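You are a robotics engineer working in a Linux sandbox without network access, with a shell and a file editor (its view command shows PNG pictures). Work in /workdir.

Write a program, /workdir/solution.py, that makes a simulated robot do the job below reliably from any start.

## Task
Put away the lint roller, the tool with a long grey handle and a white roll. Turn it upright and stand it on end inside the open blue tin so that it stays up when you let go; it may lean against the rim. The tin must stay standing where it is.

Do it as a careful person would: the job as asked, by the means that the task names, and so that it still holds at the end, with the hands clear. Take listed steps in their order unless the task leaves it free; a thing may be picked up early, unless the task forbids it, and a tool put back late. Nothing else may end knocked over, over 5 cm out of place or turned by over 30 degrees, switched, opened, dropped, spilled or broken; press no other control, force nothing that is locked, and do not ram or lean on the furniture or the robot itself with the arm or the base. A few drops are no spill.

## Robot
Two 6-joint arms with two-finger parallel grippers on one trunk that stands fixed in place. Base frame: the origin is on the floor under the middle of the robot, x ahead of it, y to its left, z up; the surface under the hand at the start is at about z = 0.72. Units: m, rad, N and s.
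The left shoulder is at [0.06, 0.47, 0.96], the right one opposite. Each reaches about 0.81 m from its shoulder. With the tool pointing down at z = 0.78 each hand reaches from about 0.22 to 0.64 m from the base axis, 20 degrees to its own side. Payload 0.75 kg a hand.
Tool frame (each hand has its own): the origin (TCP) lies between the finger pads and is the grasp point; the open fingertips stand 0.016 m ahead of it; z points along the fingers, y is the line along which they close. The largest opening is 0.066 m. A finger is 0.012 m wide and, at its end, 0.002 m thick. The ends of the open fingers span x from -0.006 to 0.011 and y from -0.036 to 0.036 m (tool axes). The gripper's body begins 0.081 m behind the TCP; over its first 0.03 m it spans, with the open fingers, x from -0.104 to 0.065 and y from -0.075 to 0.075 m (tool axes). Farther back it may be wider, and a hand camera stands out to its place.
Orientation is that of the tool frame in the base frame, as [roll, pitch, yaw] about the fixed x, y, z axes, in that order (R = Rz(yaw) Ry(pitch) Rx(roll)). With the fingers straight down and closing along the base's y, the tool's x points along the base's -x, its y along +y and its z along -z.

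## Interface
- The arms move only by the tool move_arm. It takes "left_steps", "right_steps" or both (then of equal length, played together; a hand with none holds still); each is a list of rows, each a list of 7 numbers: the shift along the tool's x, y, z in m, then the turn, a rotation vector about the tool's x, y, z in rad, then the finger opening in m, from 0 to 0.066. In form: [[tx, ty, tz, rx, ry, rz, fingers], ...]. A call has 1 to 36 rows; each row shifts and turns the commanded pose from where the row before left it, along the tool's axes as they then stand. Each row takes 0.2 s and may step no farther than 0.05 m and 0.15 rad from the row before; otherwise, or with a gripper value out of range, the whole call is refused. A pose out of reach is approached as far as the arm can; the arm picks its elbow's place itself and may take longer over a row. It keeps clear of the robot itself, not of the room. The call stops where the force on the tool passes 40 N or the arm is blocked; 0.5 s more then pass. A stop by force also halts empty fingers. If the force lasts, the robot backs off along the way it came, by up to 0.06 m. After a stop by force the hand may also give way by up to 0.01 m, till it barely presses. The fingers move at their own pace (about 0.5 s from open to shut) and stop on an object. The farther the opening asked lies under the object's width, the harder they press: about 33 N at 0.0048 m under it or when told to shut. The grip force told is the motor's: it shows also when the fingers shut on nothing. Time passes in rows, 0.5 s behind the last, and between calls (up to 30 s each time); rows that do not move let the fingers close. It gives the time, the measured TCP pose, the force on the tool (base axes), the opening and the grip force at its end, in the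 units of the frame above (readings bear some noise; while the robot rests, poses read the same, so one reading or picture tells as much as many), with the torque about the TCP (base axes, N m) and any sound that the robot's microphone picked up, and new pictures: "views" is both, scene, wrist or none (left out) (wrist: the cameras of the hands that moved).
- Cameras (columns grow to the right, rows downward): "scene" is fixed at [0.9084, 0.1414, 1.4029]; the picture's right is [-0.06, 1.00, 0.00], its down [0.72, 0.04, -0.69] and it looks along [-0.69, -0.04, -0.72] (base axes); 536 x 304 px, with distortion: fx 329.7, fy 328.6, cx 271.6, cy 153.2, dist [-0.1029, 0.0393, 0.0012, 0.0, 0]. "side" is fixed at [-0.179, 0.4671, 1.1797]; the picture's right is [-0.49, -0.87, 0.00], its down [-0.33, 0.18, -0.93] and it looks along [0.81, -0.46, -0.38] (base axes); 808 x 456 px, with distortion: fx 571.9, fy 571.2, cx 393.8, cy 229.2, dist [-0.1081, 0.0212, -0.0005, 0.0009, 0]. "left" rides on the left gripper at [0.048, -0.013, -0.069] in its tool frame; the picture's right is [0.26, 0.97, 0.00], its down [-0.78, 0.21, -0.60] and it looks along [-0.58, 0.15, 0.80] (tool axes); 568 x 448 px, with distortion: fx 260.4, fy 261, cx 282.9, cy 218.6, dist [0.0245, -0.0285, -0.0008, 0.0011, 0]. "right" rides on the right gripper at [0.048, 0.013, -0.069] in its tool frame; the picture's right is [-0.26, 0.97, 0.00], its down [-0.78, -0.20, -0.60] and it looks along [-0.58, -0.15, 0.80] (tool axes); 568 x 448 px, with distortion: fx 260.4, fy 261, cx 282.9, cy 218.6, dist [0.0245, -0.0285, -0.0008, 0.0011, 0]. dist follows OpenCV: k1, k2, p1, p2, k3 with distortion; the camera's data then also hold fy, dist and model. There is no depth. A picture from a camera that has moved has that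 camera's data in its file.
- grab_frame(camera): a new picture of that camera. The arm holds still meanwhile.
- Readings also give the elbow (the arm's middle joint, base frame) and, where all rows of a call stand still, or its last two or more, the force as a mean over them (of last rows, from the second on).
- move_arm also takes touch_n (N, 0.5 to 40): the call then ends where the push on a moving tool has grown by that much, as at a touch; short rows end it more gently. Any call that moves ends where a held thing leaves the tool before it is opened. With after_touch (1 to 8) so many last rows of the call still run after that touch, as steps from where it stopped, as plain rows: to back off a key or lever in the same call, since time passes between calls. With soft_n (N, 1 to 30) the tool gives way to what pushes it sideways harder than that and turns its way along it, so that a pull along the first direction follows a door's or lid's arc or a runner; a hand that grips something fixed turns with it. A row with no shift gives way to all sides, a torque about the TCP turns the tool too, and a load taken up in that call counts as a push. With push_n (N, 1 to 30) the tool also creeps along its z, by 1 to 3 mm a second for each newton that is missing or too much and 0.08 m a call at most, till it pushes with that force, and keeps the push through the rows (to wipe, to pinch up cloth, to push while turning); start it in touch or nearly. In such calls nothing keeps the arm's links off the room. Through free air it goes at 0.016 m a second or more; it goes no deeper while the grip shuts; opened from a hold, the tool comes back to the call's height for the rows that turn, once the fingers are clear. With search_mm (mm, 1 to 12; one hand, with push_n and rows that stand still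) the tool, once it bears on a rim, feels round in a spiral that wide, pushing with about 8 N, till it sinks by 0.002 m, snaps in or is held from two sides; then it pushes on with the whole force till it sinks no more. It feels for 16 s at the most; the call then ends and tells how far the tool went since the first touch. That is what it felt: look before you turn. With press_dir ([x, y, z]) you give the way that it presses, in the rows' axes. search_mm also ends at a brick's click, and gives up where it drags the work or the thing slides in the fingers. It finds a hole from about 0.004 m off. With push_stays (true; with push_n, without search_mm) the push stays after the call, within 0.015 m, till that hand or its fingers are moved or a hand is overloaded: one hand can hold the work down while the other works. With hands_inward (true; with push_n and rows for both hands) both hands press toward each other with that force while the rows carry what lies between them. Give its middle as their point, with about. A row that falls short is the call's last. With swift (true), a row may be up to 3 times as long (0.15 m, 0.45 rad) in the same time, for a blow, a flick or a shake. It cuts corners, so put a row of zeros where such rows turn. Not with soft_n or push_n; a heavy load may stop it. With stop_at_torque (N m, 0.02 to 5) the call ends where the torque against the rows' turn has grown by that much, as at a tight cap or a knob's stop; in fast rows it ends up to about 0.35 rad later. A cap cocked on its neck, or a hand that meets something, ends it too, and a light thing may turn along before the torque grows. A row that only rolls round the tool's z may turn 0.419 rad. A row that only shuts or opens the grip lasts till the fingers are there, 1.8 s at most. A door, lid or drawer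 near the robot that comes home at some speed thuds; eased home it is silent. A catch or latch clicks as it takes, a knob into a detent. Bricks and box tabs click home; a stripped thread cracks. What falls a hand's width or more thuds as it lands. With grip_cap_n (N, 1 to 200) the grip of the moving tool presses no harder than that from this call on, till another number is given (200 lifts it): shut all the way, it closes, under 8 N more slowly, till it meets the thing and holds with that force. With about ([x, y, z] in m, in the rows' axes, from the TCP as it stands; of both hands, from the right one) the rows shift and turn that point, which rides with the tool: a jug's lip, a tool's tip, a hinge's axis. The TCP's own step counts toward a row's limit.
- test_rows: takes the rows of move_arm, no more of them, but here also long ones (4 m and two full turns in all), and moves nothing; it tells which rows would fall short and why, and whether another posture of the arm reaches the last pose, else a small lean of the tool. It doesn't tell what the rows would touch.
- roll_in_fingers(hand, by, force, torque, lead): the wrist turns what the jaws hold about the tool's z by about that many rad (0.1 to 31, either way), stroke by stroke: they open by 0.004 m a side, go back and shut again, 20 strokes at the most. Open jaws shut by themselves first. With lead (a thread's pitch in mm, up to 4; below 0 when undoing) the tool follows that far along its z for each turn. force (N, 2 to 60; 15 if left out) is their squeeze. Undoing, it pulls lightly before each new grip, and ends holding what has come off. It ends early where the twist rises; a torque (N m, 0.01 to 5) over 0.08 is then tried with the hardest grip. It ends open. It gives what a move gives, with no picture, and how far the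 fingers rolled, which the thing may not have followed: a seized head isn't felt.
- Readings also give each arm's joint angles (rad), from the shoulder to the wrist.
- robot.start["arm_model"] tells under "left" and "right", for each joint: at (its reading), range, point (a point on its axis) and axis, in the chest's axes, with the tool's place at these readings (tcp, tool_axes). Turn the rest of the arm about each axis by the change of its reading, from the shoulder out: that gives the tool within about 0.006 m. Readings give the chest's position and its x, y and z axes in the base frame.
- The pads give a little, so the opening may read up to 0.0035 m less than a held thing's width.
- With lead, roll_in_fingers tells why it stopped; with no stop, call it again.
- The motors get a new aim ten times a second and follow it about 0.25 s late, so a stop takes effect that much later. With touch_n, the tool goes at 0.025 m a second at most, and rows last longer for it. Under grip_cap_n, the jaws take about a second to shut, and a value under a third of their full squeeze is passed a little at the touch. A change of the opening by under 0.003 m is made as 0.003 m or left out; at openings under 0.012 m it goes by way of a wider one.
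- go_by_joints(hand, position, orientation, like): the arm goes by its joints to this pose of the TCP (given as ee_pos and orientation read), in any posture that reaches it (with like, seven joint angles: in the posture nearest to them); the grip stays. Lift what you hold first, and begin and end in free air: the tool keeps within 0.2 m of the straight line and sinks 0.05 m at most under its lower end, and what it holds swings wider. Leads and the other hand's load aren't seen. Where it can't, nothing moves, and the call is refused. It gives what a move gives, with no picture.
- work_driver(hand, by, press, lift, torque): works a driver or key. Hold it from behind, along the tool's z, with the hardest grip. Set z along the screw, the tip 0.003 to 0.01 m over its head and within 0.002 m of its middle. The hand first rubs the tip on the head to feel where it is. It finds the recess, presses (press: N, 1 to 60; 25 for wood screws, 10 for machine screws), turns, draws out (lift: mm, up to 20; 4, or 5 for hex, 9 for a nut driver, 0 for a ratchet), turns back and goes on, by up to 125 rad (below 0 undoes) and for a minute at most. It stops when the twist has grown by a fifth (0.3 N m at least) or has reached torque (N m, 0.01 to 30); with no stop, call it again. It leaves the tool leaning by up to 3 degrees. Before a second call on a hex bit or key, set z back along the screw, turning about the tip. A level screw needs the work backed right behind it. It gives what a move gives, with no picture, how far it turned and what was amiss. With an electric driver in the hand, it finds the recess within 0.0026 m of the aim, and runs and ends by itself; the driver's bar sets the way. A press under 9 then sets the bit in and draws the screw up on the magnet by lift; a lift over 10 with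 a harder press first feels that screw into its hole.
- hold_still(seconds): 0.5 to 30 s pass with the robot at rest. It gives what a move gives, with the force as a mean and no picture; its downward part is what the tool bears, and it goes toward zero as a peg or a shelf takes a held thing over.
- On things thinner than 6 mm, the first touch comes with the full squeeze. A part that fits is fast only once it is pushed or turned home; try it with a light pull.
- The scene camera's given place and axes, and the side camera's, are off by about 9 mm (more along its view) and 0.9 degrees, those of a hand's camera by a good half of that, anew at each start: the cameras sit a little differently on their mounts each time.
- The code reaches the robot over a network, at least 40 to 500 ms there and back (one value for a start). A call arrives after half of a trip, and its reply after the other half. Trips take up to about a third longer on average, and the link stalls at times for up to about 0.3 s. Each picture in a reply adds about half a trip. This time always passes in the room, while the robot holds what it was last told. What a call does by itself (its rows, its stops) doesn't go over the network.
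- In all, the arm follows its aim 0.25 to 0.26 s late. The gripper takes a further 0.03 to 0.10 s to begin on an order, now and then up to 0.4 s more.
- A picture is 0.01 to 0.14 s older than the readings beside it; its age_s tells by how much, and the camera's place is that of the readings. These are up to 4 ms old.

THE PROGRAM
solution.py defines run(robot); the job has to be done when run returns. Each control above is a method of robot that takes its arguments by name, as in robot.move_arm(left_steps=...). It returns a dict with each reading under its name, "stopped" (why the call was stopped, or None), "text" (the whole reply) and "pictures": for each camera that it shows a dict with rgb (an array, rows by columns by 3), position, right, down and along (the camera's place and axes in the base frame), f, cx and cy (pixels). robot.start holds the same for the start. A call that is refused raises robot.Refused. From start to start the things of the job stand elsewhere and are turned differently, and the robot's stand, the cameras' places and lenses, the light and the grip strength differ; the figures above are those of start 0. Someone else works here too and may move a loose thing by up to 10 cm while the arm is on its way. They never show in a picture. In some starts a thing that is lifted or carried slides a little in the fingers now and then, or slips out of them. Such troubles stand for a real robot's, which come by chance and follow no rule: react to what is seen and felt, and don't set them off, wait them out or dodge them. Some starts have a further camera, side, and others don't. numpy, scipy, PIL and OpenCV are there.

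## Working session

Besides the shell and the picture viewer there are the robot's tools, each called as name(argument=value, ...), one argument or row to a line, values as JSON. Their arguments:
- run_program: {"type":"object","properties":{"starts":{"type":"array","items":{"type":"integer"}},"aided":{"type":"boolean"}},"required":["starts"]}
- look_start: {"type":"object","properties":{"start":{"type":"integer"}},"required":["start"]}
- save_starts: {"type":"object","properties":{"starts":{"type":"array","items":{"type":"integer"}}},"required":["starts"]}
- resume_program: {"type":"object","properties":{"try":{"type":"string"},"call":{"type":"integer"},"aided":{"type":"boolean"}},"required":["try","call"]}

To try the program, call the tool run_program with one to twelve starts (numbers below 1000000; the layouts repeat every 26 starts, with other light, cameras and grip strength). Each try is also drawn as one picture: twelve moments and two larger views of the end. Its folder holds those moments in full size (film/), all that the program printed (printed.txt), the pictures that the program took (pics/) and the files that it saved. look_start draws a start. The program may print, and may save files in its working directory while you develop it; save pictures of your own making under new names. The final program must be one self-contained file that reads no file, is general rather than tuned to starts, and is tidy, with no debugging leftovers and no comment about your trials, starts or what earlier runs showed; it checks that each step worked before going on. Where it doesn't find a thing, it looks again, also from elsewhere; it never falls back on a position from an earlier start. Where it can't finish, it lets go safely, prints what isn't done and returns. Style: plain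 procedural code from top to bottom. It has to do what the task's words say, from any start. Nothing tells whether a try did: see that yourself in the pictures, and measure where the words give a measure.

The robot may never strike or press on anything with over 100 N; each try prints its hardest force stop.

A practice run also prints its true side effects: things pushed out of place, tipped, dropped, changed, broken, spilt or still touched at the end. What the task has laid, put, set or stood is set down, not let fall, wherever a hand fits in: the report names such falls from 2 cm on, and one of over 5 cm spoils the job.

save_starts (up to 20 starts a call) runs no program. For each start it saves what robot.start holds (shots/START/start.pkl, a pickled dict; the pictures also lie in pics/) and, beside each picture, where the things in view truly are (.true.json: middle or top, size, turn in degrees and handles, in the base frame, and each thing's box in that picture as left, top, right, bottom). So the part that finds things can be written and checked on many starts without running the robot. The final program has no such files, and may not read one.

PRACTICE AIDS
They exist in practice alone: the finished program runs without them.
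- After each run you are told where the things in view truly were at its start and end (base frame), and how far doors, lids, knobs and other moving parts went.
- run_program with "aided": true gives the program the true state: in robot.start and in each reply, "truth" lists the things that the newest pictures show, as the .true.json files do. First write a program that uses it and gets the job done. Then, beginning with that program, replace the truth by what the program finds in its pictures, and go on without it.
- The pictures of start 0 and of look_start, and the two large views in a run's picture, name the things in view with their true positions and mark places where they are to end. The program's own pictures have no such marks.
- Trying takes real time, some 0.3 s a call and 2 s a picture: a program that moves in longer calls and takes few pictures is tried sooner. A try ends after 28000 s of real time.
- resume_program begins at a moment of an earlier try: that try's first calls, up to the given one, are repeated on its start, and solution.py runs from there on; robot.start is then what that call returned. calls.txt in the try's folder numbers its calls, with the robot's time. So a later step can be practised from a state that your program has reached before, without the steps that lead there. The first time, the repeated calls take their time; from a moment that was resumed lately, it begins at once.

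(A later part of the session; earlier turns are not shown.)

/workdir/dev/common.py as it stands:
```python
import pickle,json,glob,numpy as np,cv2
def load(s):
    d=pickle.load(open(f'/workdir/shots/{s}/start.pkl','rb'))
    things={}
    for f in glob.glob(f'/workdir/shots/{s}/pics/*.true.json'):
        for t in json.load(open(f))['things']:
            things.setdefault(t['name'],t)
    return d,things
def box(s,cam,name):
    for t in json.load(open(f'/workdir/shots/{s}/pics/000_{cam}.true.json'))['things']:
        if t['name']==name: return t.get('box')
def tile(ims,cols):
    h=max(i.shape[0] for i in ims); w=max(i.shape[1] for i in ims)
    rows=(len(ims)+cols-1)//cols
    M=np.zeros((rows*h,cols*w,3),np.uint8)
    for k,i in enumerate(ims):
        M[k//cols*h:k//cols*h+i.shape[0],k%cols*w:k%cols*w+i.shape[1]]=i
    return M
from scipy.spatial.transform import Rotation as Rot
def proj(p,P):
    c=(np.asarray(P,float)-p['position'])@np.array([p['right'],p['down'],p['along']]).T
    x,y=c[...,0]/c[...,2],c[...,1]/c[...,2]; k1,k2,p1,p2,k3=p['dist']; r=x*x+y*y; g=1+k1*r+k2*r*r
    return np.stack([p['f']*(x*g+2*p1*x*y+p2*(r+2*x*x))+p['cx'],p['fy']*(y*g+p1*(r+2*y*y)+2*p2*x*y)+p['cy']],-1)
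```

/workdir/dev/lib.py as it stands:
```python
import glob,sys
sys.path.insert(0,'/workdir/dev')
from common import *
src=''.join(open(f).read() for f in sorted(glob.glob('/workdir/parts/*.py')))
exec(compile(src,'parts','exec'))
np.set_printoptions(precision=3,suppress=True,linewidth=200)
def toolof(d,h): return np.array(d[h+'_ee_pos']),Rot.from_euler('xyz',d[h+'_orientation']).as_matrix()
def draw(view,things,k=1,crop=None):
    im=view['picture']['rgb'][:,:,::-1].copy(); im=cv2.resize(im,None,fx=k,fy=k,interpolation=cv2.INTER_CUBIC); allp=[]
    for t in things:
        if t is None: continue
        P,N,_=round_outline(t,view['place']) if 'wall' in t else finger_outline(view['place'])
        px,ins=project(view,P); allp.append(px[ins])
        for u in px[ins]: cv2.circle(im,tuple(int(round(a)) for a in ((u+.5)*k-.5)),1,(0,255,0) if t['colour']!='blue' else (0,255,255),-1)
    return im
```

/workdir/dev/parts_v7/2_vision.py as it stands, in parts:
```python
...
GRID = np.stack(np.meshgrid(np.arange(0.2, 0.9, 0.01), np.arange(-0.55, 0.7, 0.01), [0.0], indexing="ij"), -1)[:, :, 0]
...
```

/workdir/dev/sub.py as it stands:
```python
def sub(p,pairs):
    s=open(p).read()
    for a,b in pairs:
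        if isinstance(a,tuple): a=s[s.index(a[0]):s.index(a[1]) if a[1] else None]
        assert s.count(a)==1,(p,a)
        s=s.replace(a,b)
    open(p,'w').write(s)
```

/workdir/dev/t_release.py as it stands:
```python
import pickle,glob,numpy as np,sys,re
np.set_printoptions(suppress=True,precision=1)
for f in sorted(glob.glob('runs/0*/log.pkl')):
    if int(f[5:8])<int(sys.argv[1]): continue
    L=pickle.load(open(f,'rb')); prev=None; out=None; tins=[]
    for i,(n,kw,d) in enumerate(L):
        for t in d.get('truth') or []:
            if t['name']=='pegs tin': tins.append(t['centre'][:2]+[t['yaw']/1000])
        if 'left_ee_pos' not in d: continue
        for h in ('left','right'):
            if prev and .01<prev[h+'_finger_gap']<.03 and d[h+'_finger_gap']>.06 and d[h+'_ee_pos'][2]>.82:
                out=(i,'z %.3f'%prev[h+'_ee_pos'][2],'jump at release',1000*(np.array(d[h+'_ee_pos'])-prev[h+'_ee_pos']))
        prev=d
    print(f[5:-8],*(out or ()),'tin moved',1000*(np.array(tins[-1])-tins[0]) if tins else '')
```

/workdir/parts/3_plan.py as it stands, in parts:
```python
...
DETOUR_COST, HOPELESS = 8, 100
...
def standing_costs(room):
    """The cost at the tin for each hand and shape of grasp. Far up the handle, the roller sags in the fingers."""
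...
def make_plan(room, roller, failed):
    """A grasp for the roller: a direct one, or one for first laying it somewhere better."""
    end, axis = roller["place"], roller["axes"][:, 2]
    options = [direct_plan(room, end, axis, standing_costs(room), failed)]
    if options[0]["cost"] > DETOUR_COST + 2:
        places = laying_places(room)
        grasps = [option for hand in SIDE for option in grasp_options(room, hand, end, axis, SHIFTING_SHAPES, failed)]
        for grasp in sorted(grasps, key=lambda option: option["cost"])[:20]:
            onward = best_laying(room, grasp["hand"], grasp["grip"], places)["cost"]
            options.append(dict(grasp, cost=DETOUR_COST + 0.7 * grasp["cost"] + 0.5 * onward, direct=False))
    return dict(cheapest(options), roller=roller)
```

```bash
cd /workdir/dev && cat t_way.py | head -30; cat > t_25.py <<'E'
from lib import *
import pickle
R=pickle.load(open('rooms.pkl','rb'))
room,rol=R[25]
print(room['foot'],rol['place'],rol['axes'][:,2])
S=standing_costs(room)
for k,v in S.items():
    if v<np.inf: print(k[0],np.array(k[1])*[1,57.3,1],'%.1f'%v)
solid=room['distance']<0
H=solid.sum(2)
for i in range(10,60,1): print('%.2f'%GRID[i,0,0],''.join('.' if h==0 else '0123456789abcdefghijk'[h] for h in H[i]))
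print(make_plan(room,rol,[])['cost'])
E
python t_25.py; ls -d ../runs/*start{25,51,77,1013,1039}
```

```text
from lib import *
import time,pickle,os
if not os.path.exists('rooms.pkl'):
    R=[]
    for s in range(26):
        d,t=load(s)
        views=[fixed_view(d['pictures'][c]) for c in ('scene','side')]
        for h in ('left','right'):
            m=mount_error(d['pictures'][h],toolof(d,h))
            views.append(hand_view(d['pictures'][h],toolof(d,h),np.zeros(6) if m is None else m))
        views,tin,rol=fit_found(views,[search_tin(views),search_lying_roller(views)])
        R.append((room_map(views,rol,tin,0),rol))
    pickle.dump(R,open('rooms.pkl','wb'))
R=pickle.load(open('rooms.pkl','rb'))
for s,(room,rol) in enumerate(R):
    p=make_plan(room,rol,[])
    h=p['hand']; q=grasp_posture(p,rol,np.zeros(6),0)
    lay=None if p['direct'] else best_laying(room,h,p['grip'],laying_places(room))
    low=raised(h,q,0.06); far=raised(h,standing_posture(room,h,p['grip'],CARRY_HEIGHT,0),0) if p['direct'] else joints_for(h,lay['pose'][0]+HOVER*UP,lay['pose'][1])
    t3=time.time(); w=waypoint(room,h,low,far,p['grip']); t4=time.time()
    path=eased(h,low,w,STEADY)+eased(h,w,far,STEADY); H=[held_pose(arm_pose(h,j),p['grip']) for j in path]; B=[roller_balls(*x) for x in H]
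    lev=[b[2,2]-.72 for b,x in zip(B,H) if x[1][2]<.75]
    print(s,h[0],'D' if p['direct'] else 'L','low',arm_pose(h,low)[0],'w',arm_pose(h,w)[0],np.round(w[2:],1),'up %.2f'%held_pose(arm_pose(h,w),p['grip'])[1][2],'rol %.3f arm %.3f over %.2f xmax %.2f'%(min(clearance(room,b) for b in B),min(clearance(room,arm_balls(h,j)) for j in path),room['near_side']-min(b[2,0] for b in B),max(b[2,0] for b in B)),'level %.1fs of %.1f h %.2f'%(.2*len(lev),.2*len(path),np.mean(lev)),'%.1fs'%(t4-t3))
[ 0.459 -0.1    0.72 ] [0.406 0.145 0.744] [0.468 0.884 0.009]
left [  0.132 -10.001   1.   ] 146.8
left [0.132 0.    1.   ] 106.4
left [0.132 8.001 1.   ] 94.2
left [ 0.132 16.001  1.   ] 104.1
left [ 0.132 26.002  1.   ] 102.4
left [  0.141 -10.001   1.   ] 136.1
left [0.141 0.    1.   ] 92.1
left [0.141 8.001 1.   ] 96.1
left [ 0.141 16.001  1.   ] 103.4
left [ 0.141 26.002  1.   ] 90.1
left [  0.155 -10.001   1.   ] 105.3
left [0.155 0.    1.   ] 96.1
left [0.155 8.001 1.   ] 94.3
left [ 0.155 16.001  1.   ] 96.1
left [ 0.155 26.002  1.   ] 90.1
left [  0.18  -10.001   1.   ] 80.1
left [0.18 0.   1.  ] 86.2
left [0.18  8.001 1.   ] 72.3
left [ 0.18  16.001  1.   ] 62.5
left [ 0.18  26.002  1.   ] 60.0
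right [  0.132 -10.001   1.   ] 196.6
right [0.132 0.    1.   ] 163.2
right [0.132 8.001 1.   ] 134.4
right [ 0.132 16.001  1.   ] 123.7
right [ 0.132 26.002  1.   ] 113.4
right [  0.141 -10.001   1.   ] 196.6
right [0.141 0.    1.   ] 153.6
right [0.141 8.001 1.   ] 123.4
right [ 0.141 16.001  1.   ] 123.7
right [ 0.141 26.002  1.   ] 113.4
right [  0.155 -10.001   1.   ] 179.6
right [0.155 0.    1.   ] 123.7
right [0.155 8.001 1.   ] 123.1
right [ 0.155 16.001  1.   ] 122.1
right [ 0.155 26.002  1.   ] 113.4
right [  0.18  -10.001   1.   ] 121.6
right [0.18 0.   1.  ] 108.3
right [0.18  8.001 1.   ] 119.3
right [ 0.18  16.001  1.   ] 122.1
right [ 0.18  26.002  1.   ] 84.1
0.30 .............................................................................................................................
0.31 .............................................................................................................................
0.32 .............................................................................................................................
0.33 .............................................................................................................................
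0.34 .............................................................................................................................
0.35 .............................................................................................................................
0.36 ..........55.............................ggf..jjcc...........................................................................
0.37 ..........566................ffff........ggfjjjjcca9.........................................................................
0.38 ..........566................ffff....bba9ddjjjjj9aa96........................................................................
0.39 ..........55..............667cccc...8bba9aa.....66666........................................................................
0.40 ..........55..............667999866688887......................................................................bccc..........
0.41 ..........55.................66656666...................................................................ccddddeeeefffeedd....
0.42 ....................................................................................................eeeffffeeehhhhggffeedccba
0.43 ..............................................................................................ffffeehhhhffiiiiihhhhggfeedccba
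0.44 .............................................................................................eiiffjjjjjjffjjjiijjihhgfeedccb.
0.45 ............................................................................................ejjjffjjjjjjg.jjjijjjihhffeedcc..
0.46 ............................................................................................ejjjjjjjjjggjjjjjjjjjihgffeedc...
0.47 .............................................................................................iigjjjjjjiijjjjjjjjjhggff.......
0.48 .............................................................................................hhgjjjjhhjjhjjjj................
0.49 ..............................................................................................gggjjjihjjh....................
0.50 ...............................................................................................fffiii5..55566................
0.51 ...............................................................................................ddb8885..55566................
0.52 ................................................................................................bb...........................
0.53 .............................................................................................................................
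0.54 .............................................................................................................................
0.55 .............................................................................................................................
0.56 .............................................................................................................................
0.57 ..............55.............................................................................................................
0.58 ......55..5555665............................................................................................................
0.59 ......55.66666665............................................................................................................
0.60 ........6666667765...........................................................................................................
0.61 .......77777778876...........................................................................................................
0.62 .....7788888889986...........................................................................................................
0.63 ....6788899999998............................................................................................................
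0.64 ....7899999999998............................................................................................................
0.65 ....789aaaaaaaaa......................66.....................................................................................
0.66 555.79abbbbbbbbbb.88................77765....................................................................................
0.67 666579bbccccccccc.888...............88775....................................................................................
0.68 77667abcccccdddddcb99...............99875....................................................................................
0.69 88777accdddddddeedcaaaabbaeee..9999999986....................................................................................
0.70 99888acdeeeeeeeffedbbbbbbffeeedc999aaaa86....................................................................................
0.71 aa999adeefffffffffecccccfffffedc...abba86....................................................................................
0.72 bbaaa9deffgggggggfedddddffggf.......bba96....................................................................................
0.73 ccbbbadfggggggggggfddeeeedhhg.......bba9.....................................................................................
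0.74 ddcccbdfghhhghhhgggeeeeffeiih................................................................................................
0.75 eedddcdghiii.iii8hhffffffiiii................................................................................................
0.76 ffeeeddghiijjjjjjiigggggjjjjj.........................................................................................5555555
0.77 ggfffeegijjjjjjjjjjhhhhhjjjjj555.............................................................................5555555666666666
0.78 hhgggffgijjjjjjjjjjiiiiijjhjj66655..............................................................55555555556666666777777777888
0.79 jjhhhgggg.jjjjjjjjjjiijjiijjj77766555.............................................5555555555566666666666677777788888888899988
53.7372064736278
../runs/008_start25
../runs/009_start25
../runs/013_start1039
../runs/016_start51
../runs/024_start77ls: cannot access '../runs/*start1013': No such file or directory
```

```bash
cd /workdir && python - <<'E'
import sys; sys.path.insert(0,'dev')
from sub import sub
sub('parts/3_plan.py',[("""            options.append(dict(grasp, cost=DETOUR_COST + 0.7 * grasp["cost"] + 0.5 * onward, direct=False))
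""","""            cost = DETOUR_COST + 0.7 * grasp["cost"] + max(0.5 * onward, onward - 5)
            options.append(dict(grasp, cost=cost, direct=False))
""")])
E
./mk.sh; grep -n "^_MODE" dev/trace.py
```

```text
48:_MODE = ''
```

run_program(
  starts=[19,2,17,36,84,88,22,25,5,9,12,23],
  aided=true,
)

```text
start 19: the program ran to its end; ended at 104 s after 77 calls; force stops 0; side effects: none; picture: runs/035_start19/film.png
truly, at the start (base frame, m): lint roller middle [0.433, 0.098, 0.746], turned -7.0 degrees; tin pegs top [0.531, -0.021, 0.724], turned -81.0 degrees; pegs tin middle [0.531, -0.021, 0.775], turned -81.0 degrees; radio tuning knob middle [0.541, 0.399, 0.776], turned to 0.0 degrees (shut 0.0, open 270.0); hand vacuum power button middle [0.615, -0.393, 0.872], slid to -0.0 (shut 0.0, open 0.002); hand vacuum middle [0.613, -0.312, 0.796], turned -88.0 degrees; radio middle [0.589, 0.499, 0.816], turned -88.0 degrees
truly, at the end (base frame, m): lint roller middle [0.531, -0.019, 0.832], turned 114.0 degrees; tin pegs top [0.531, -0.021, 0.724], turned -81.0 degrees
truly, parts that move: radio tuning knob turns from 0 (shut) to 270 (open) degrees: 0 at the start, 0 to 0 on the way, 0 at the end; hand vacuum power button slides from 0 (shut) to 2 (open) mm: -0 at the start, -0 to -0 on the way, -0 at the end; radio volume knob turns from 0 (shut) to 270 (open) degrees: 0 at the start, 0 to 0 on the way, 0 at the end
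The lint roller stands in the tin.

start 2: the program ran to its end; ended at 104 s after 75 calls; force stops 0; side effects: none; picture: runs/035_start2/film.png
truly, at the start (base frame, m): lint roller middle [0.462, 0.329, 0.746], turned -90.0 degrees; tin pegs top [0.426, -0.065, 0.724], turned 4.0 degrees; pegs tin middle [0.426, -0.065, 0.775], turned 4.0 degrees; radio tuning knob middle [0.537, 0.439, 0.776], turned to 0.0 degrees (shut 0.0, open 270.0); radio volume knob middle [0.536, 0.485, 0.776], turned to 0.0 degrees (shut 0.0, open 270.0); radio middle [0.587, 0.538, 0.816], turned -89.0 degrees; hand vacuum middle [0.645, -0.31, 0.796], turned -89.0 degrees
truly, at the end (base frame, m): lint roller middle [0.43, -0.063, 0.832], turned 122.0 degrees; tin pegs top [0.426, -0.065, 0.724], turned 4.0 degrees
truly, parts that move: radio tuning knob turns from 0 (shut) to 270 (open) degrees: 0 at the start, 0 to 0 on the way, 0 at the end; radio volume knob turns from 0 (shut) to 270 (open) degrees: 0 at the start, 0 to 0 on the way, 0 at the end; hand vacuum power button slides from 0 (shut) to 2 (open) mm: -0 at the start, -0 to -0 on the way, -0 at the end
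The lint roller stands in the tin.

start 17: the program ran to its end; ended at 110 s after 76 calls; force stops 0; side effects: none; picture: runs/035_start17/film.png
truly, at the start (base frame, m): lint roller middle [0.582, 0.365, 0.746], turned -169.0 degrees; tin pegs top [0.429, -0.018, 0.724], turned -74.0 degrees; pegs tin middle [0.429, -0.018, 0.775], turned -74.0 degrees; radio tuning knob middle [0.511, 0.478, 0.776], turned to 0.0 degrees (shut 0.0, open 270.0); radio volume knob middle [0.51, 0.525, 0.776], turned to 0.0 degrees (shut 0.0, open 270.0); radio middle [0.56, 0.578, 0.816], turned -89.0 degrees; hand vacuum power button middle [0.624, -0.35, 0.872], slid to -0.0 (shut 0.0, open 0.002)
truly, at the end (base frame, m): lint roller middle [0.434, -0.027, 0.832], turned 117.0 degrees; tin pegs top [0.429, -0.018, 0.724], turned -74.0 degrees
truly, parts that move: radio tuning knob turns from 0 (shut) to 270 (open) degrees: 0 at the start, 0 to 0 on the way, 0 at the end; radio volume knob turns from 0 (shut) to 270 (open) degrees: 0 at the start, 0 to 0 on the way, 0 at the end; hand vacuum power button slides from 0 (shut) to 2 (open) mm: -0 at the start, -0 to -0 on the way, -0 at the end
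The lint roller stands in the tin.

start 36: the program ran to its end; ended at 122 s after 78 calls; force stops 0; side effects: none; picture: runs/035_start36/film.png
truly, at the start (base frame, m): lint roller middle [0.497, 0.074, 0.746], turned 111.0 degrees; tin pegs top [0.465, -0.186, 0.724], turned -89.0 degrees; pegs tin middle [0.465, -0.186, 0.775], turned -89.0 degrees; hand vacuum power button middle [0.626, -0.439, 0.872], slid to -0.0 (shut 0.0, open 0.002); hand vacuum middle [0.626, -0.359, 0.796], turned -90.0 degrees; radio tuning knob middle [0.509, 0.391, 0.776], turned to 0.0 degrees (shut 0.0, open 270.0)
truly, at the end (base frame, m): lint roller middle [0.464, -0.187, 0.832], turned 151.0 degrees; tin pegs top [0.465, -0.186, 0.724], turned -89.0 degrees
truly, parts that move: hand vacuum power button slides from 0 (shut) to 2 (open) mm: -0 at the start, -0 to -0 on the way, -0 at the end; radio tuning knob turns from 0 (shut) to 270 (open) degrees: 0 at the start, 0 to 0 on the way, 0 at the end; radio volume knob turns from 0 (shut) to 270 (open) degrees: 0 at the start, 0 to 0 on the way, 0 at the end
The lint roller stands in the tin.

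start 84: the program ran to its end; ended at 104 s after 72 calls; force stops 0; side effects: none; picture: runs/035_start84/film.png
truly, at the start (base frame, m): lint roller middle [0.49, 0.184, 0.746], turned 167.0 degrees; tin pegs top [0.545, 0.008, 0.724], turned 85.0 degrees; radio tuning knob middle [0.582, 0.348, 0.776], turned to 0.0 degrees (shut 0.0, open 270.0); radio volume knob middle [0.586, 0.394, 0.776], turned to 0.0 degrees (shut 0.0, open 270.0); radio middle [0.641, 0.442, 0.816], turned -94.0 degrees; pegs tin middle [0.545, 0.008, 0.775], turned 85.0 degrees
truly, at the end (base frame, m): lint roller middle [0.544, 0.006, 0.832], turned 133.0 degrees; tin pegs top [0.545, 0.008, 0.724], turned 85.0 degrees
truly, parts that move: radio tuning knob turns from 0 (shut) to 270 (open) degrees: 0 at the start, 0 to 0 on the way, 0 at the end; radio volume knob turns from 0 (shut) to 270 (open) degrees: 0 at the start, 0 to 0 on the way, 0 at the end; hand vacuum power button slides from 0 (shut) to 2 (open) mm: -0 at the start, -0 to -0 on the way, -0 at the end
The lint roller stands in the tin.

start 88: the program ran to its end; ended at 218 s after 146 calls; force stops 0; side effects: lint roller on the floor; picture: runs/035_start88/film.png
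truly, at the start (base frame, m): lint roller middle [0.497, 0.074, 0.746], turned 111.0 degrees; tin pegs top [0.465, -0.186, 0.724], turned -89.0 degrees; hand vacuum power button middle [0.626, -0.439, 0.872], slid to -0.0 (shut 0.0, open 0.002); pegs tin middle [0.465, -0.186, 0.775], turned -89.0 degrees; hand vacuum middle [0.626, -0.359, 0.796], turned -90.0 degrees; radio tuning knob middle [0.509, 0.391, 0.776], turned to 0.0 degrees (shut 0.0, open 270.0); radio volume knob middle [0.508, 0.438, 0.776], turned to 0.0 degrees (shut 0.0, open 270.0)
truly, at the end (base frame, m): lint roller middle [0.237, 0.554, 0.026], turned -177.0 degrees; tin pegs top [0.465, -0.186, 0.724], turned -89.0 degrees
truly, parts that move: hand vacuum power button slides from 0 (shut) to 2 (open) mm: -0 at the start, -0 to -0 on the way, -0 at the end; radio tuning knob turns from 0 (shut) to 270 (open) degrees: 0 at the start, 0 to 0 on the way, 0 at the end; radio volume knob turns from 0 (shut) to 270 (open) degrees: 0 at the start, 0 to 0 on the way, 0 at the end
Not done: I cannot find the lint roller.

start 22: the program ran to its end; ended at 101 s after 71 calls; force stops 0; side effects: none; picture: runs/035_start22/film.png
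truly, at the start (base frame, m): lint roller middle [0.53, 0.095, 0.746], turned -150.0 degrees; tin pegs top [0.451, -0.064, 0.724], turned -99.0 degrees; pegs tin middle [0.451, -0.064, 0.775], turned -99.0 degrees; radio tuning knob middle [0.436, 0.376, 0.776], turned to 0.0 degrees (shut 0.0, open 270.0); radio volume knob middle [0.437, 0.422, 0.776], turned to 0.0 degrees (shut 0.0, open 270.0); hand vacuum middle [0.639, -0.379, 0.796], turned -91.0 degrees; hand vacuum power button middle [0.637, -0.459, 0.872], slid to -0.0 (shut 0.0, open 0.002); radio middle [0.489, 0.473, 0.816], turned -91.0 degrees
truly, at the end (base frame, m): lint roller middle [0.452, -0.065, 0.832], turned 142.0 degrees; tin pegs top [0.451, -0.064, 0.724], turned -99.0 degrees; radio tuning knob middle [0.436, 0.376, 0.776], turned to 0.0 degrees (shut 0.0, open 270.0); radio volume knob middle [0.437, 0.422, 0.776], turned to 0.0 degrees (shut 0.0, open 270.0); radio middle [0.489, 0.473, 0.816], turned -91.0 degrees
truly, parts that move: radio tuning knob turns from 0 (shut) to 270 (open) degrees: 0 at the start, 0 to 0 on the way, 0 at the end; radio volume knob turns from 0 (shut) to 270 (open) degrees: 0 at the start, 0 to 0 on the way, 0 at the end; hand vacuum power button slides from 0 (shut) to 2 (open) mm: -0 at the start, -0 to -0 on the way, -0 at the end
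The lint roller stands in the tin.

start 25: the program ran to its end; ended at 103 s after 71 calls; force stops 0; side effects: none; picture: runs/035_start25/film.png
truly, at the start (base frame, m): lint roller middle [0.454, 0.245, 0.746], turned -117.0 degrees; tin pegs top [0.458, -0.1, 0.724], turned -86.0 degrees; pegs tin middle [0.458, -0.1, 0.775], turned -86.0 degrees; radio tuning knob middle [0.409, 0.408, 0.776], turned to 0.0 degrees (shut 0.0, open 270.0); radio volume knob middle [0.404, 0.454, 0.776], turned to 0.0 degrees (shut 0.0, open 270.0); radio middle [0.449, 0.512, 0.816], turned -84.0 degrees
truly, at the end (base frame, m): lint roller middle [0.459, -0.098, 0.832], turned 99.0 degrees; tin pegs top [0.458, -0.1, 0.724], turned -86.0 degrees; radio tuning knob middle [0.409, 0.408, 0.776], turned to 0.0 degrees (shut 0.0, open 270.0); radio volume knob middle [0.404, 0.454, 0.776], turned to 0.0 degrees (shut 0.0, open 270.0); radio middle [0.449, 0.512, 0.816], turned -84.0 degrees
truly, parts that move: radio tuning knob turns from 0 (shut) to 270 (open) degrees: 0 at the start, 0 to 0 on the way, 0 at the end; radio volume knob turns from 0 (shut) to 270 (open) degrees: 0 at the start, 0 to 0 on the way, 0 at the end; hand vacuum power button slides from 0 (shut) to 2 (open) mm: -0 at the start, -0 to -0 on the way, -0 at the end
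The lint roller stands in the tin.

start 5: the program ran to its end; ended at 131 s after 73 calls; force stops 0; side effects: none; picture: runs/035_start5/film.png
truly, at the start (base frame, m): lint roller middle [0.449, 0.244, 0.746], turned 34.0 degrees; tin pegs top [0.484, 0.084, 0.724], turned -76.0 degrees; radio tuning knob middle [0.46, 0.459, 0.776], turned to 0.0 degrees (shut 0.0, open 270.0); radio volume knob middle [0.457, 0.506, 0.776], turned to 0.0 degrees (shut 0.0, open 270.0); radio middle [0.504, 0.561, 0.816], turned -86.0 degrees; pegs tin middle [0.484, 0.084, 0.775], turned -76.0 degrees
truly, at the end (base frame, m): lint roller middle [0.483, 0.08, 0.832], turned 131.0 degrees; tin pegs top [0.484, 0.084, 0.724], turned -76.0 degrees
truly, parts that move: radio tuning knob turns from 0 (shut) to 270 (open) degrees: 0 at the start, 0 to 0 on the way, 0 at the end; radio volume knob turns from 0 (shut) to 270 (open) degrees: 0 at the start, 0 to 0 on the way, 0 at the end; hand vacuum power button slides from 0 (shut) to 2 (open) mm: -0 at the start, -0 to -0 on the way, -0 at the end
The lint roller stands in the tin.

start 9: the program ran to its end; ended at 108 s after 75 calls; force stops 0; side effects: none; picture: runs/035_start9/film.png
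truly, at the start (base frame, m): lint roller middle [0.482, 0.274, 0.746], turned 134.0 degrees; tin pegs top [0.533, -0.079, 0.724], turned 89.0 degrees; pegs tin middle [0.533, -0.079, 0.775], turned 89.0 degrees; radio tuning knob middle [0.595, 0.439, 0.776], turned to 0.0 degrees (shut 0.0, open 270.0)
truly, at the end (base frame, m): lint roller middle [0.536, -0.081, 0.832], turned 129.0 degrees; tin pegs top [0.533, -0.079, 0.724], turned 89.0 degrees; hand vacuum power button middle [0.563, -0.441, 0.872], slid to -0.0 (shut 0.0, open 0.002)
truly, parts that move: radio tuning knob turns from 0 (shut) to 270 (open) degrees: 0 at the start, 0 to 0 on the way, 0 at the end; hand vacuum power button slides from 0 (shut) to 2 (open) mm: -0 at the start, -0 to -0 on the way, -0 at the end; radio volume knob turns from 0 (shut) to 270 (open) degrees: 0 at the start, 0 to 0 on the way, 0 at the end
The lint roller stands in the tin.

start 12: the program ran to its end; ended at 232 s after 140 calls; force stops 0; side effects: none; picture: runs/035_start12/film.png
truly, at the start (base frame, m): lint roller middle [0.581, 0.238, 0.746], turned -147.0 degrees; tin pegs top [0.613, -0.085, 0.724], turned -80.0 degrees; pegs tin middle [0.613, -0.085, 0.775], turned -80.0 degrees; hand vacuum power button middle [0.576, -0.445, 0.872], slid to -0.0 (shut 0.0, open 0.002); hand vacuum middle [0.583, -0.365, 0.796], turned -95.0 degrees
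truly, at the end (base frame, m): lint roller middle [0.61, -0.087, 0.832], turned -135.0 degrees; tin pegs top [0.613, -0.085, 0.724], turned -80.0 degrees; hand vacuum power button middle [0.576, -0.445, 0.872], slid to -0.0 (shut 0.0, open 0.002)
truly, parts that move: hand vacuum power button slides from 0 (shut) to 2 (open) mm: -0 at the start, -0 to -0 on the way, -0 at the end; radio tuning knob turns from 0 (shut) to 270 (open) degrees: 0 at the start, 0 to 0 on the way, 0 at the end; radio volume knob turns from 0 (shut) to 270 (open) degrees: 0 at the start, 0 to 0 on the way, 0 at the end
The roller is not where it was; looking for it again.
The lint roller stands in the tin.

start 23: the program ran to its end; ended at 96 s after 71 calls; force stops 0; side effects: none; picture: runs/035_start23/film.png
truly, at the start (base frame, m): lint roller middle [0.419, 0.063, 0.746], turned -99.0 degrees; tin pegs top [0.553, 0.011, 0.724], turned -28.0 degrees; pegs tin middle [0.553, 0.011, 0.775], turned -28.0 degrees; radio tuning knob middle [0.454, 0.39, 0.776], turned to 0.0 degrees (shut 0.0, open 270.0); radio volume knob middle [0.456, 0.437, 0.776], turned to 0.0 degrees (shut 0.0, open 270.0)
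truly, at the end (base frame, m): lint roller middle [0.555, 0.011, 0.832], turned 138.0 degrees; tin pegs top [0.553, 0.011, 0.724], turned -28.0 degrees; radio tuning knob middle [0.454, 0.39, 0.776], turned to 0.0 degrees (shut 0.0, open 270.0)
truly, parts that move: radio tuning knob turns from 0 (shut) to 270 (open) degrees: 0 at the start, 0 to 0 on the way, 0 at the end; radio volume knob turns from 0 (shut) to 270 (open) degrees: 0 at the start, 0 to 0 on the way, 0 at the end; hand vacuum power button slides from 0 (shut) to 2 (open) mm: -0 at the start, -0 to -0 on the way, -0 at the end
The lint roller stands in the tin.
```

```bash
cd /workdir && python dev/brief.py runs/035_start88 | cut -c1-190; grep -E "travel|SHORT|STOP|fingers|plan" runs/035_start88/trace.txt | cut -c1-200; python dev/t_release.py 35
```

```text
== runs/035_start88
   #7 survey (array([120, 132, 128, 123]), 'err', array([ 0., -2.,  0.])) TRUE c [0.497, 0.074, 0.746] yaw 111.0 tilt 0 
   plan 2.9s cost 10.2 right shape [ 0.18 26.002 1. ] side 20 twist 1.56 direct True failed 0
   #13 lying [ 78  91 125] [-0.3 -6.1 -0.4  1.5  1.4 -0.5]
   #19 lying [ 72  82 120] [ 0.8 -5.8 -1.1  2.   1.  -0.2]
   #24 lying [ 56  88 113] [ 1.3 -5.3 -0.6  2.   0.8 -0.4]
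   #27 shut 0.0295 26.3
   !! STOP stopped in row 14 (right hand): the held thing left the tool; the commanded pose is now the measured one
   #39 survey (array([120, 128, 117, 128]), 'err', array([ 1., -1.,  0.])) TRUE c [0.512, 0.074, 0.746] yaw 114.0 tilt 18 
   plan 2.7s cost 11.2 left shape [ 0.132 -20.001 -1. ] side 10 twist -2.72 direct False failed 1
   #45 lying [124  99 130] [ 1.3 -2.8 -4.6  1.7  0.9 -1.3]
   #51 lying [ 98  78 120] [ 0.8 -2.6 -4.5  1.2  0.7 -1.5]
   #56 lying [ 74  82 107] [ 1.1 -3.1 -3.4  0.8  0.3 -1.4]
   #59 shut 0.0217 26.3
   #64 held slant -7 st 0.130 gap 0.0215 e-f [  6 365  45] seen [ 83  62 110] relerr [0. 5. 1.] tilt 25
   #70 held slant -6 st 0.133 gap 0.0215 e-f [ 61 338  93] seen [ 94 102  83] relerr [2. 4. 0.] tilt 24
   #75 held slant -0 st 0.134 gap 0.0205 e-f [ 60 337  37] seen [ 91 101  81] relerr [4. 5. 0.] tilt 31
   #88 survey (array([130, 123, 131, 117]), 'err', array([ 6., -2.,  0.])) TRUE c [0.445, 0.065, 0.746] yaw 45.0 tilt 36 
   plan 0.4s cost 1.5 right shape [ 0.132 26.002 1. ] side 0 twist -2.90 direct True failed 0
   #95 lying [ 89  93 114] [ 1.  -6.4 -3.  -0.9 -1.1 -2.2]
   #101 lying [ 86  94 113] [ 2.5 -6.3 -1.6 -0.2 -0.9 -2.3]
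   #106 lying [ 76  87 103] [ 3.5 -6.4 -0.9 -0.2  0.1 -2.5]
   #109 shut 0.0205 26.1
   #114 held slant 47 st 0.138 gap 0.0213 e-f [ 56 328  25] seen [76 93 92] relerr [4. 5. 1.] tilt 68
   !! STOP stopped in row 11 (right hand): the held thing left the tool; the commanded pose is now the measured one
   #146 survey None TRUE c [0.237, 0.554, 0.026] yaw -177.0 tilt 0 
   max F (33.0, 0.577)
#1 4.9 travel l to [0.253 0.365 1.16 ] dp [-6.  5.  7.] way [ 0.437 -1.169  0.699  0.    -0.033  0.937] lead [-3.  6. -2.  5. -0. -3.] F 14 st 0.396 gap 0.066 j5 0.017
#2 8.8 travel r to [ 0.253 -0.365  1.16 ] dp [-7. -3.  8.] way [ 0.109 -1.008  0.507  0.002 -0.002 -0.391] lead [-3.  3.  3.  5. -4. -5.] F 15 st 0.397 gap 0.066 j5 -0.012
plan 2.9s cost 10.2 right shape [ 0.18  26.002  1.   ] side 20 twist 1.56 direct True failed 0
#8 19.1 travel r to [ 0.453 -0.124  1.042] dp [-1. -0.  5.] way [ 0.119  1.008 -0.524  0.278 -0.421  0.934] lead [ 2. 13. -9.  5. -7. -3.] F 20 st 0.502 gap 0.066 j5 0.262
#9 24.2 travel r to [ 0.504 -0.006  0.809] dp [ 0.  3. -1.] way [ 0.079  0.681 -0.348  0.189 -0.28   0.616] lead [  0.   4.   3.   5. -11.  -3.] F 28 st 0.555 gap 0.066 j5 0.449
#14 28.1 fingers right 0.052000000000000005 0.052 0.0
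#15 30.3 travel r to [0.512 0.007 0.774] dp [3. 3. 3.] way [ 0.013  0.114 -0.115 -0.043 -0.006  0.017] lead [ 0. -0.  3. -1. -7. -3.] F 31 st 0.570 gap 0.052 j5 0.403
#19 0.0 fingers right 0.052000000000000005 0.052 0.1
#20 34.3 travel r to [0.519 0.011 0.753] dp [-1.  1.  2.] way [-0.006  0.077 -0.075  0.004  0.026 -0.008] lead [ -4.  10. -13.   4.   5.  -5.] F 33 st 0.577 gap 0.052 j5 0.401
#25 38.2 fingers right 0.033 0.033 0.0
#26 39.5 travel r to [0.52  0.011 0.748] dp [3. 0. 1.] way [-0.006  0.016 -0.008  0.009 -0.008 -0.011] lead [-3.  4.  2.  5. -8. -5.] F 17 st 0.579 gap 0.033 j5 0.405
#27 41.2 fingers right 0 0.0295 26.3
   !! STOP stopped in row 14 (right hand): the held thing left the tool; the commanded pose is now the measured one
#28 44.9 travel r to [0.522 0.013 0.82 ] dp [ 1. -1. -5.] way [-0.001 -0.12  -0.003 -0.034  0.116  0.051] lead [0. 0. 0. 0. 0. 0.] F 23 st 0.580 gap 0.0 j5 0.377
#29 46.8 fingers right 0.052000000000000005 0.052 0.1
#30 53.2 travel r to [ 0.508 -0.022  0.979] dp [1. 0. 9.] way [-0.047 -0.283 -0.003  0.019  0.303 -0.051] lead [ -3. -26.  -2.   3.   6.  -3.] F 12 st 0.581 gap 0.052 j5 0.396
#31 57.5 travel r to [ 0.511 -0.033  0.891] dp [ 1. -0.  5.] way [ 0.     0.02   0.277  0.    -0.276  0.001] lead [-0. 16.  1. -5. -0.  4.] F 10 st 0.550 gap 0.052 j5 0.405
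#32 58.6 travel r to [ 0.511 -0.033  0.892] dp [ 2. -0.  5.] way [ 0.002  0.007 -0.002 -0.008  0.007  0.006] lead [ 1. 22. -8. -4.  6. -0.] F 5 st 0.551 gap 0.052 j5 0.396
#33 60.0 travel r to [ 0.513 -0.034  0.897] dp [-0. -1. -2.] way [ 0. -0.  0. -0.  0.  0.] lead [-1. 17. -3.  1. -2. -5.] F 29 st 0.552 gap 0.066 j5 0.391
#34 66.5 travel r to [ 0.253 -0.365  1.16 ] dp [-8. -8.  9.] way [-0.172 -1.478  0.86  -0.391  0.548 -1.597] lead [ 3. 15. -1. -5.  4.  3.] F 14 st 0.396 gap 0.066 j5 0.019
plan 2.7s cost 11.2 left shape [  0.132 -20.001  -1.   ] side 10 twist -2.72 direct False failed 1
#40 79.3 travel l to [0.511 0.049 0.808] dp [-0. -2.  0.] way [-0.278  1.609 -0.781  0.036 -0.699 -2.738] lead [-1.  3. -4.  1. -6. -5.] F 22 st 0.541 gap 0.066 j5 -0.021
#41 80.4 travel l to [0.511 0.049 0.808] dp [ 0. -1.  1.] way [ 0.003 -0.003  0.006 -0.004  0.001 -0.003] lead [  4. -39.  16.  -3. -12.   2.] F 12 st 0.542 gap 0.066 j5 -0.016
#46 84.2 fingers left 0.052000000000000005 0.052 0.0
#47 86.3 travel l to [0.512 0.055 0.777] dp [-0. -0.  0.] way [ 0.009  0.02   0.087 -0.001 -0.156 -0.027] lead [  3.   2.  14.   2. -15.   1.] F 8 st 0.529 gap 0.052 j5 -0.01
#51 0.0 fingers left 0.052000000000000005 0.052 0.0
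#52 90.3 travel l to [0.517 0.057 0.753] dp [ 2. -1.  1.] way [ 0.006  0.057 -0.03   0.007 -0.016  0.01 ] lead [ 2.  3. -2.  5. -8. -4.] F 21 st 0.534 gap 0.052 j5 -0.014
#57 94.3 fingers left 0.033 0.033 0.1
#58 95.3 travel l to [0.518 0.057 0.749] dp [ 1. -1.  1.] way [ 0.001  0.009 -0.007  0.004  0.013 -0.006] lead [ 2.  2.  2.  5. -3. -5.] F 24 st 0.537 gap 0.033 j5 -0.017
#59 97.0 fingers left 0 0.0217 26.3
#60 99.9 travel l to [0.52  0.056 0.81 ] dp [-2.  3. -9.] way [ 0.001 -0.112 -0.002 -0.005  0.112  0.006] lead [  3. -50.   4.  -4.   0.   3.] F 16 st 0.537 gap 0.0215 j5 -0.021
#65 106.5 travel l to [0.518 0.058 0.88 ] dp [ 1. -1.  2.] way [-0.    -0.112 -0.07  -0.003  0.182  0.005] lead [  3. -56.   3.  -3.  -3.   5.] F 11 st 0.549 gap 0.0215 j5 -0.016
#66 111.8 travel l to [0.435 0.058 0.843] dp [ 1. -0.  6.] way [ 0.027 -0.043  0.22  -0.438  0.054  1.405] lead [  3. -43.   3.  -5.   8.   3.] F 26 st 0.517 gap 0.0215 j5 0.419
#71 116.9 travel l to [0.436 0.061 0.806] dp [ 1. -1. -2.] way [ 0.005  0.069  0.027 -0.031 -0.072  0.049] lead [ 4. -1. 10. -5.  1.  5.] F 6 st 0.513 gap 0.0205 j5 0.449
#76 121.0 travel l to [0.438 0.066 0.789] dp [ 1. -2. -1.] way [ 0.012  0.018  0.018 -0.016 -0.023  0.038] lead [ 4.  2. 12. -1.  3. -3.] F 6 st 0.510 gap 0.0205 j5 0.469
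#77 122.3 travel l to [0.434 0.061 0.777] dp [ 1. -1. -1.] way [-0.012  0.02   0.002 -0.004 -0.016 -0.006] lead [-2.  2. 14. -2. -2. -5.] F 6 st 0.510 gap 0.0205 j5 0.475
#78 123.6 travel l to [0.43  0.057 0.765] dp [-0.  0. -0.] way [-0.009  0.022  0.001 -0.007 -0.02   0.003] lead [-2.  8.  5. -3.  3. -4.] F 7 st 0.509 gap 0.0205 j5 0.483
#79 125.1 travel l to [0.428 0.054 0.748] dp [ 1. -1.  1.] way [-0.007  0.039 -0.013 -0.012 -0.018  0.004] lead [-3.  6. -6. -0. -4. -5.] F 19 st 0.511 gap 0.0205 j5 0.499
#80 126.7 fingers left 0.052000000000000005 0.0525 0.2
#80 126.7 fingers left 0.052000000000000005 0.0525 0.2
#81 130.6 travel l to [0.434 0.087 0.83 ] dp [ 1.  0. -2.] way [ 0.062 -0.211  0.095  0.042  0.128 -0.014] lead [  2. -40.   8.   3.   7.  -5.] F 22 st 0.496 gap 0.0525 j5 0.457
#82 131.8 travel l to [0.435 0.087 0.828] dp [0. 1. 0.] way [-0. -0.  0.  0. -0.  0.] lead [ -0. -40.   6.   3.   7.  -5.] F 22 st 0.496 gap 0.066 j5 0.457
#83 137.9 travel l to [0.253 0.365 1.16 ] dp [-7.  5.  5.] way [ 0.163 -1.384  0.488  0.457  0.556  1.234] lead [-3. -2. -3.  5.  7.  4.] F 13 st 0.395 gap 0.066 j5 0.002
plan 0.4s cost 1.5 right shape [ 0.132 26.002  1.   ] side 0 twist -2.90 direct True failed 0
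#90 151.1 travel r to [0.434 0.046 0.806] dp [1. 1. 1.] way [ 0.493  1.673 -0.863 -0.125 -0.726 -2.871] lead [-1. 18. -9.  3. -1. -5.] F 22 st 0.551 gap 0.066 j5 -0.138
#91 152.1 travel r to [0.434 0.046 0.806] dp [-0.  2. -0.] way [-0.004  0.001  0.001  0.023  0.006 -0.01 ] lead [-4. 11.  2.  3.  0. -0.] F 14 st 0.552 gap 0.066 j5 -0.115
#96 156.2 fingers right 0.052000000000000005 0.052 0.1
#97 158.2 travel r to [0.431 0.057 0.773] dp [3. 1. 4.] way [ 0.002  0.07  -0.016  0.043 -0.074 -0.04 ] lead [ -2.  10.   3.   5. -18.  -5.] F 27 st 0.556 gap 0.052 j5 -0.077
#101 0.0 fingers right 0.052000000000000005 0.052 0.0
#102 162.4 travel r to [0.428 0.058 0.746] dp [1. 4. 6.] way [ 0.01   0.047  0.014 -0.025 -0.059  0.029] lead [ 4. 16.  5. -5. -5.  5.] F 9 st 0.554 gap 0.052 j5 -0.093
#107 166.4 fingers right 0.033 0.033 0.1
#108 167.5 travel r to [0.426 0.058 0.744] dp [-1. -0.  1.] way [ 0.008  0.004  0.005 -0.035  0.007  0.036] lead [ 1. 16.  2.  3.  5. -3.] F 5 st 0.553 gap 0.033 j5 -0.141
#109 169.1 fingers right 0 0.0205 26.1
#110 172.2 travel r to [0.425 0.058 0.805] dp [-1. -0. -1.] way [ 0.001 -0.112  0.006  0.018  0.106 -0.021] lead [ -0. -40.  13.   5.  -3.  -5.] F 31 st 0.553 gap 0.0213 j5 -0.134
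   !! STOP stopped in row 11 (right hand): the held thing left the tool; the commanded pose is now the measured one
#115 178.1 travel r to [0.424 0.058 0.865] dp [-0.  1.  3.] way [-0.001 -0.084 -0.048  0.017  0.133 -0.022] lead [0. 0. 0. 0. 0. 0.] F 13 st 0.559 gap 0.0 j5 -0.11
#116 180.0 fingers right 0.052000000000000005 0.0517 0.1
#117 183.9 travel r to [0.396 0.03  0.949] dp [-1.  1.  5.] way [ 0.014 -0.24   0.165 -0.001  0.077  0.009] lead [  0. -30.   8.   5.   4.  -1.] F 27 st 0.538 gap 0.0517 j5 -0.119
#118 185.3 travel r to [0.396 0.031 0.953] dp [-2.  0. -1.] way [ 0. -0.  0. -0. -0.  0.] lead [  0. -28.   4.  -2.   4.  -1.] F 27 st 0.538 gap 0.0658 j5 -0.112
#120 194.7 travel r to [ 0.253 -0.365  1.16 ] dp [-8. -7.  6.] way [-0.512 -1.298  0.755  0.112  0.529  2.894] lead [ 3. 11. -3. -3.  4.  5.] F 13 st 0.395 gap 0.0658 j5 0.042
#126 199.6 travel l to [0.205 0.305 1.16 ] dp [2. 2. 2.] way [-0.358  0.039 -0.011  0.003 -0.     0.   ] lead [-4.  5. -5.  5.  7. -5.] F 14 st 0.398 gap 0.066 j5 0.003
#127 201.5 travel r to [ 0.205 -0.305  1.16 ] dp [-4. -3.  2.] way [ 0.401  0.047 -0.013 -0.042 -0.     0.038] lead [ -3.  33. -18.   3.   2.  -3.] F 15 st 0.396 gap 0.0658 j5 -0.033
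#133 206.8 travel l to [0.278 0.437 1.16 ] dp [-2. -3. -2.] way [ 0.691  0.     0.005  0.002 -0.    -0.012] lead [4. 6. 3. 2. 3. 3.] F 5 st 0.396 gap 0.066 j5 -0.002
#134 209.3 travel r to [ 0.278 -0.437  1.16 ] dp [ 3. -1. -1.] way [-0.738  0.02  -0.008  0.033 -0.002 -0.038] lead [  3.  24. -19.  -3.   1.   3.] F 13 st 0.397 gap 0.0658 j5 0.042
#140 213.8 travel l to [0.253 0.365 1.16 ] dp [ 1. -0.  0.] way [-0.334  0.    -0.004 -0.003 -0.004  0.016] lead [ -4.   5. -12.   5.   1.  -1.] F 8 st 0.397 gap 0.066 j5 0.009
#141 215.4 travel r to [ 0.253 -0.365  1.16 ] dp [-6. -4. 10.] way [ 0.395 -0.01  -0.001 -0.042  0.008  0.044] lead [ -3.   3. -16.   3.   4.  -3.] F 6 st 0.398 gap 0.0658 j5 -0.021
035_start12 130 z 0.861 jump at release [-0.8  1.1  0.2] tin moved [0. 0. 0.]
035_start17 66 z 0.841 jump at release [ 0.   0.  -0.5] tin moved [0. 0. 0.]
035_start19 66 z 0.849 jump at release [-0.2 -0.2 -0.2] tin moved [0. 0. 0.]
035_start2 65 z 0.855 jump at release [0.1 0.  0. ] tin moved [0. 0. 0.]
035_start22 60 z 0.859 jump at release [ 0.7 -1.5  2.8] tin moved [0. 0. 0.]
035_start23 61 z 0.853 jump at release [-0.6 -0.7 -0.1] tin moved [0. 0. 0.]
035_start25 61 z 0.854 jump at release [0.7 0.3 0.2] tin moved [0. 0. 0.]
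035_start36 68 z 0.912 jump at release [ 0.3 -0.4  0. ] tin moved [0. 0. 0.]
035_start5 63 z 0.858 jump at release [0.  0.1 0. ] tin moved [0. 0. 0.]
035_start84 62 z 0.856 jump at release [-0.2 -0.1 -0.5] tin moved [0. 0. 0.]
035_start88 tin moved [0. 0. 0.]
035_start9 65 z 0.868 jump at release [ 0.4 -0.7  1.8] tin moved [0. 0. 0.]
```

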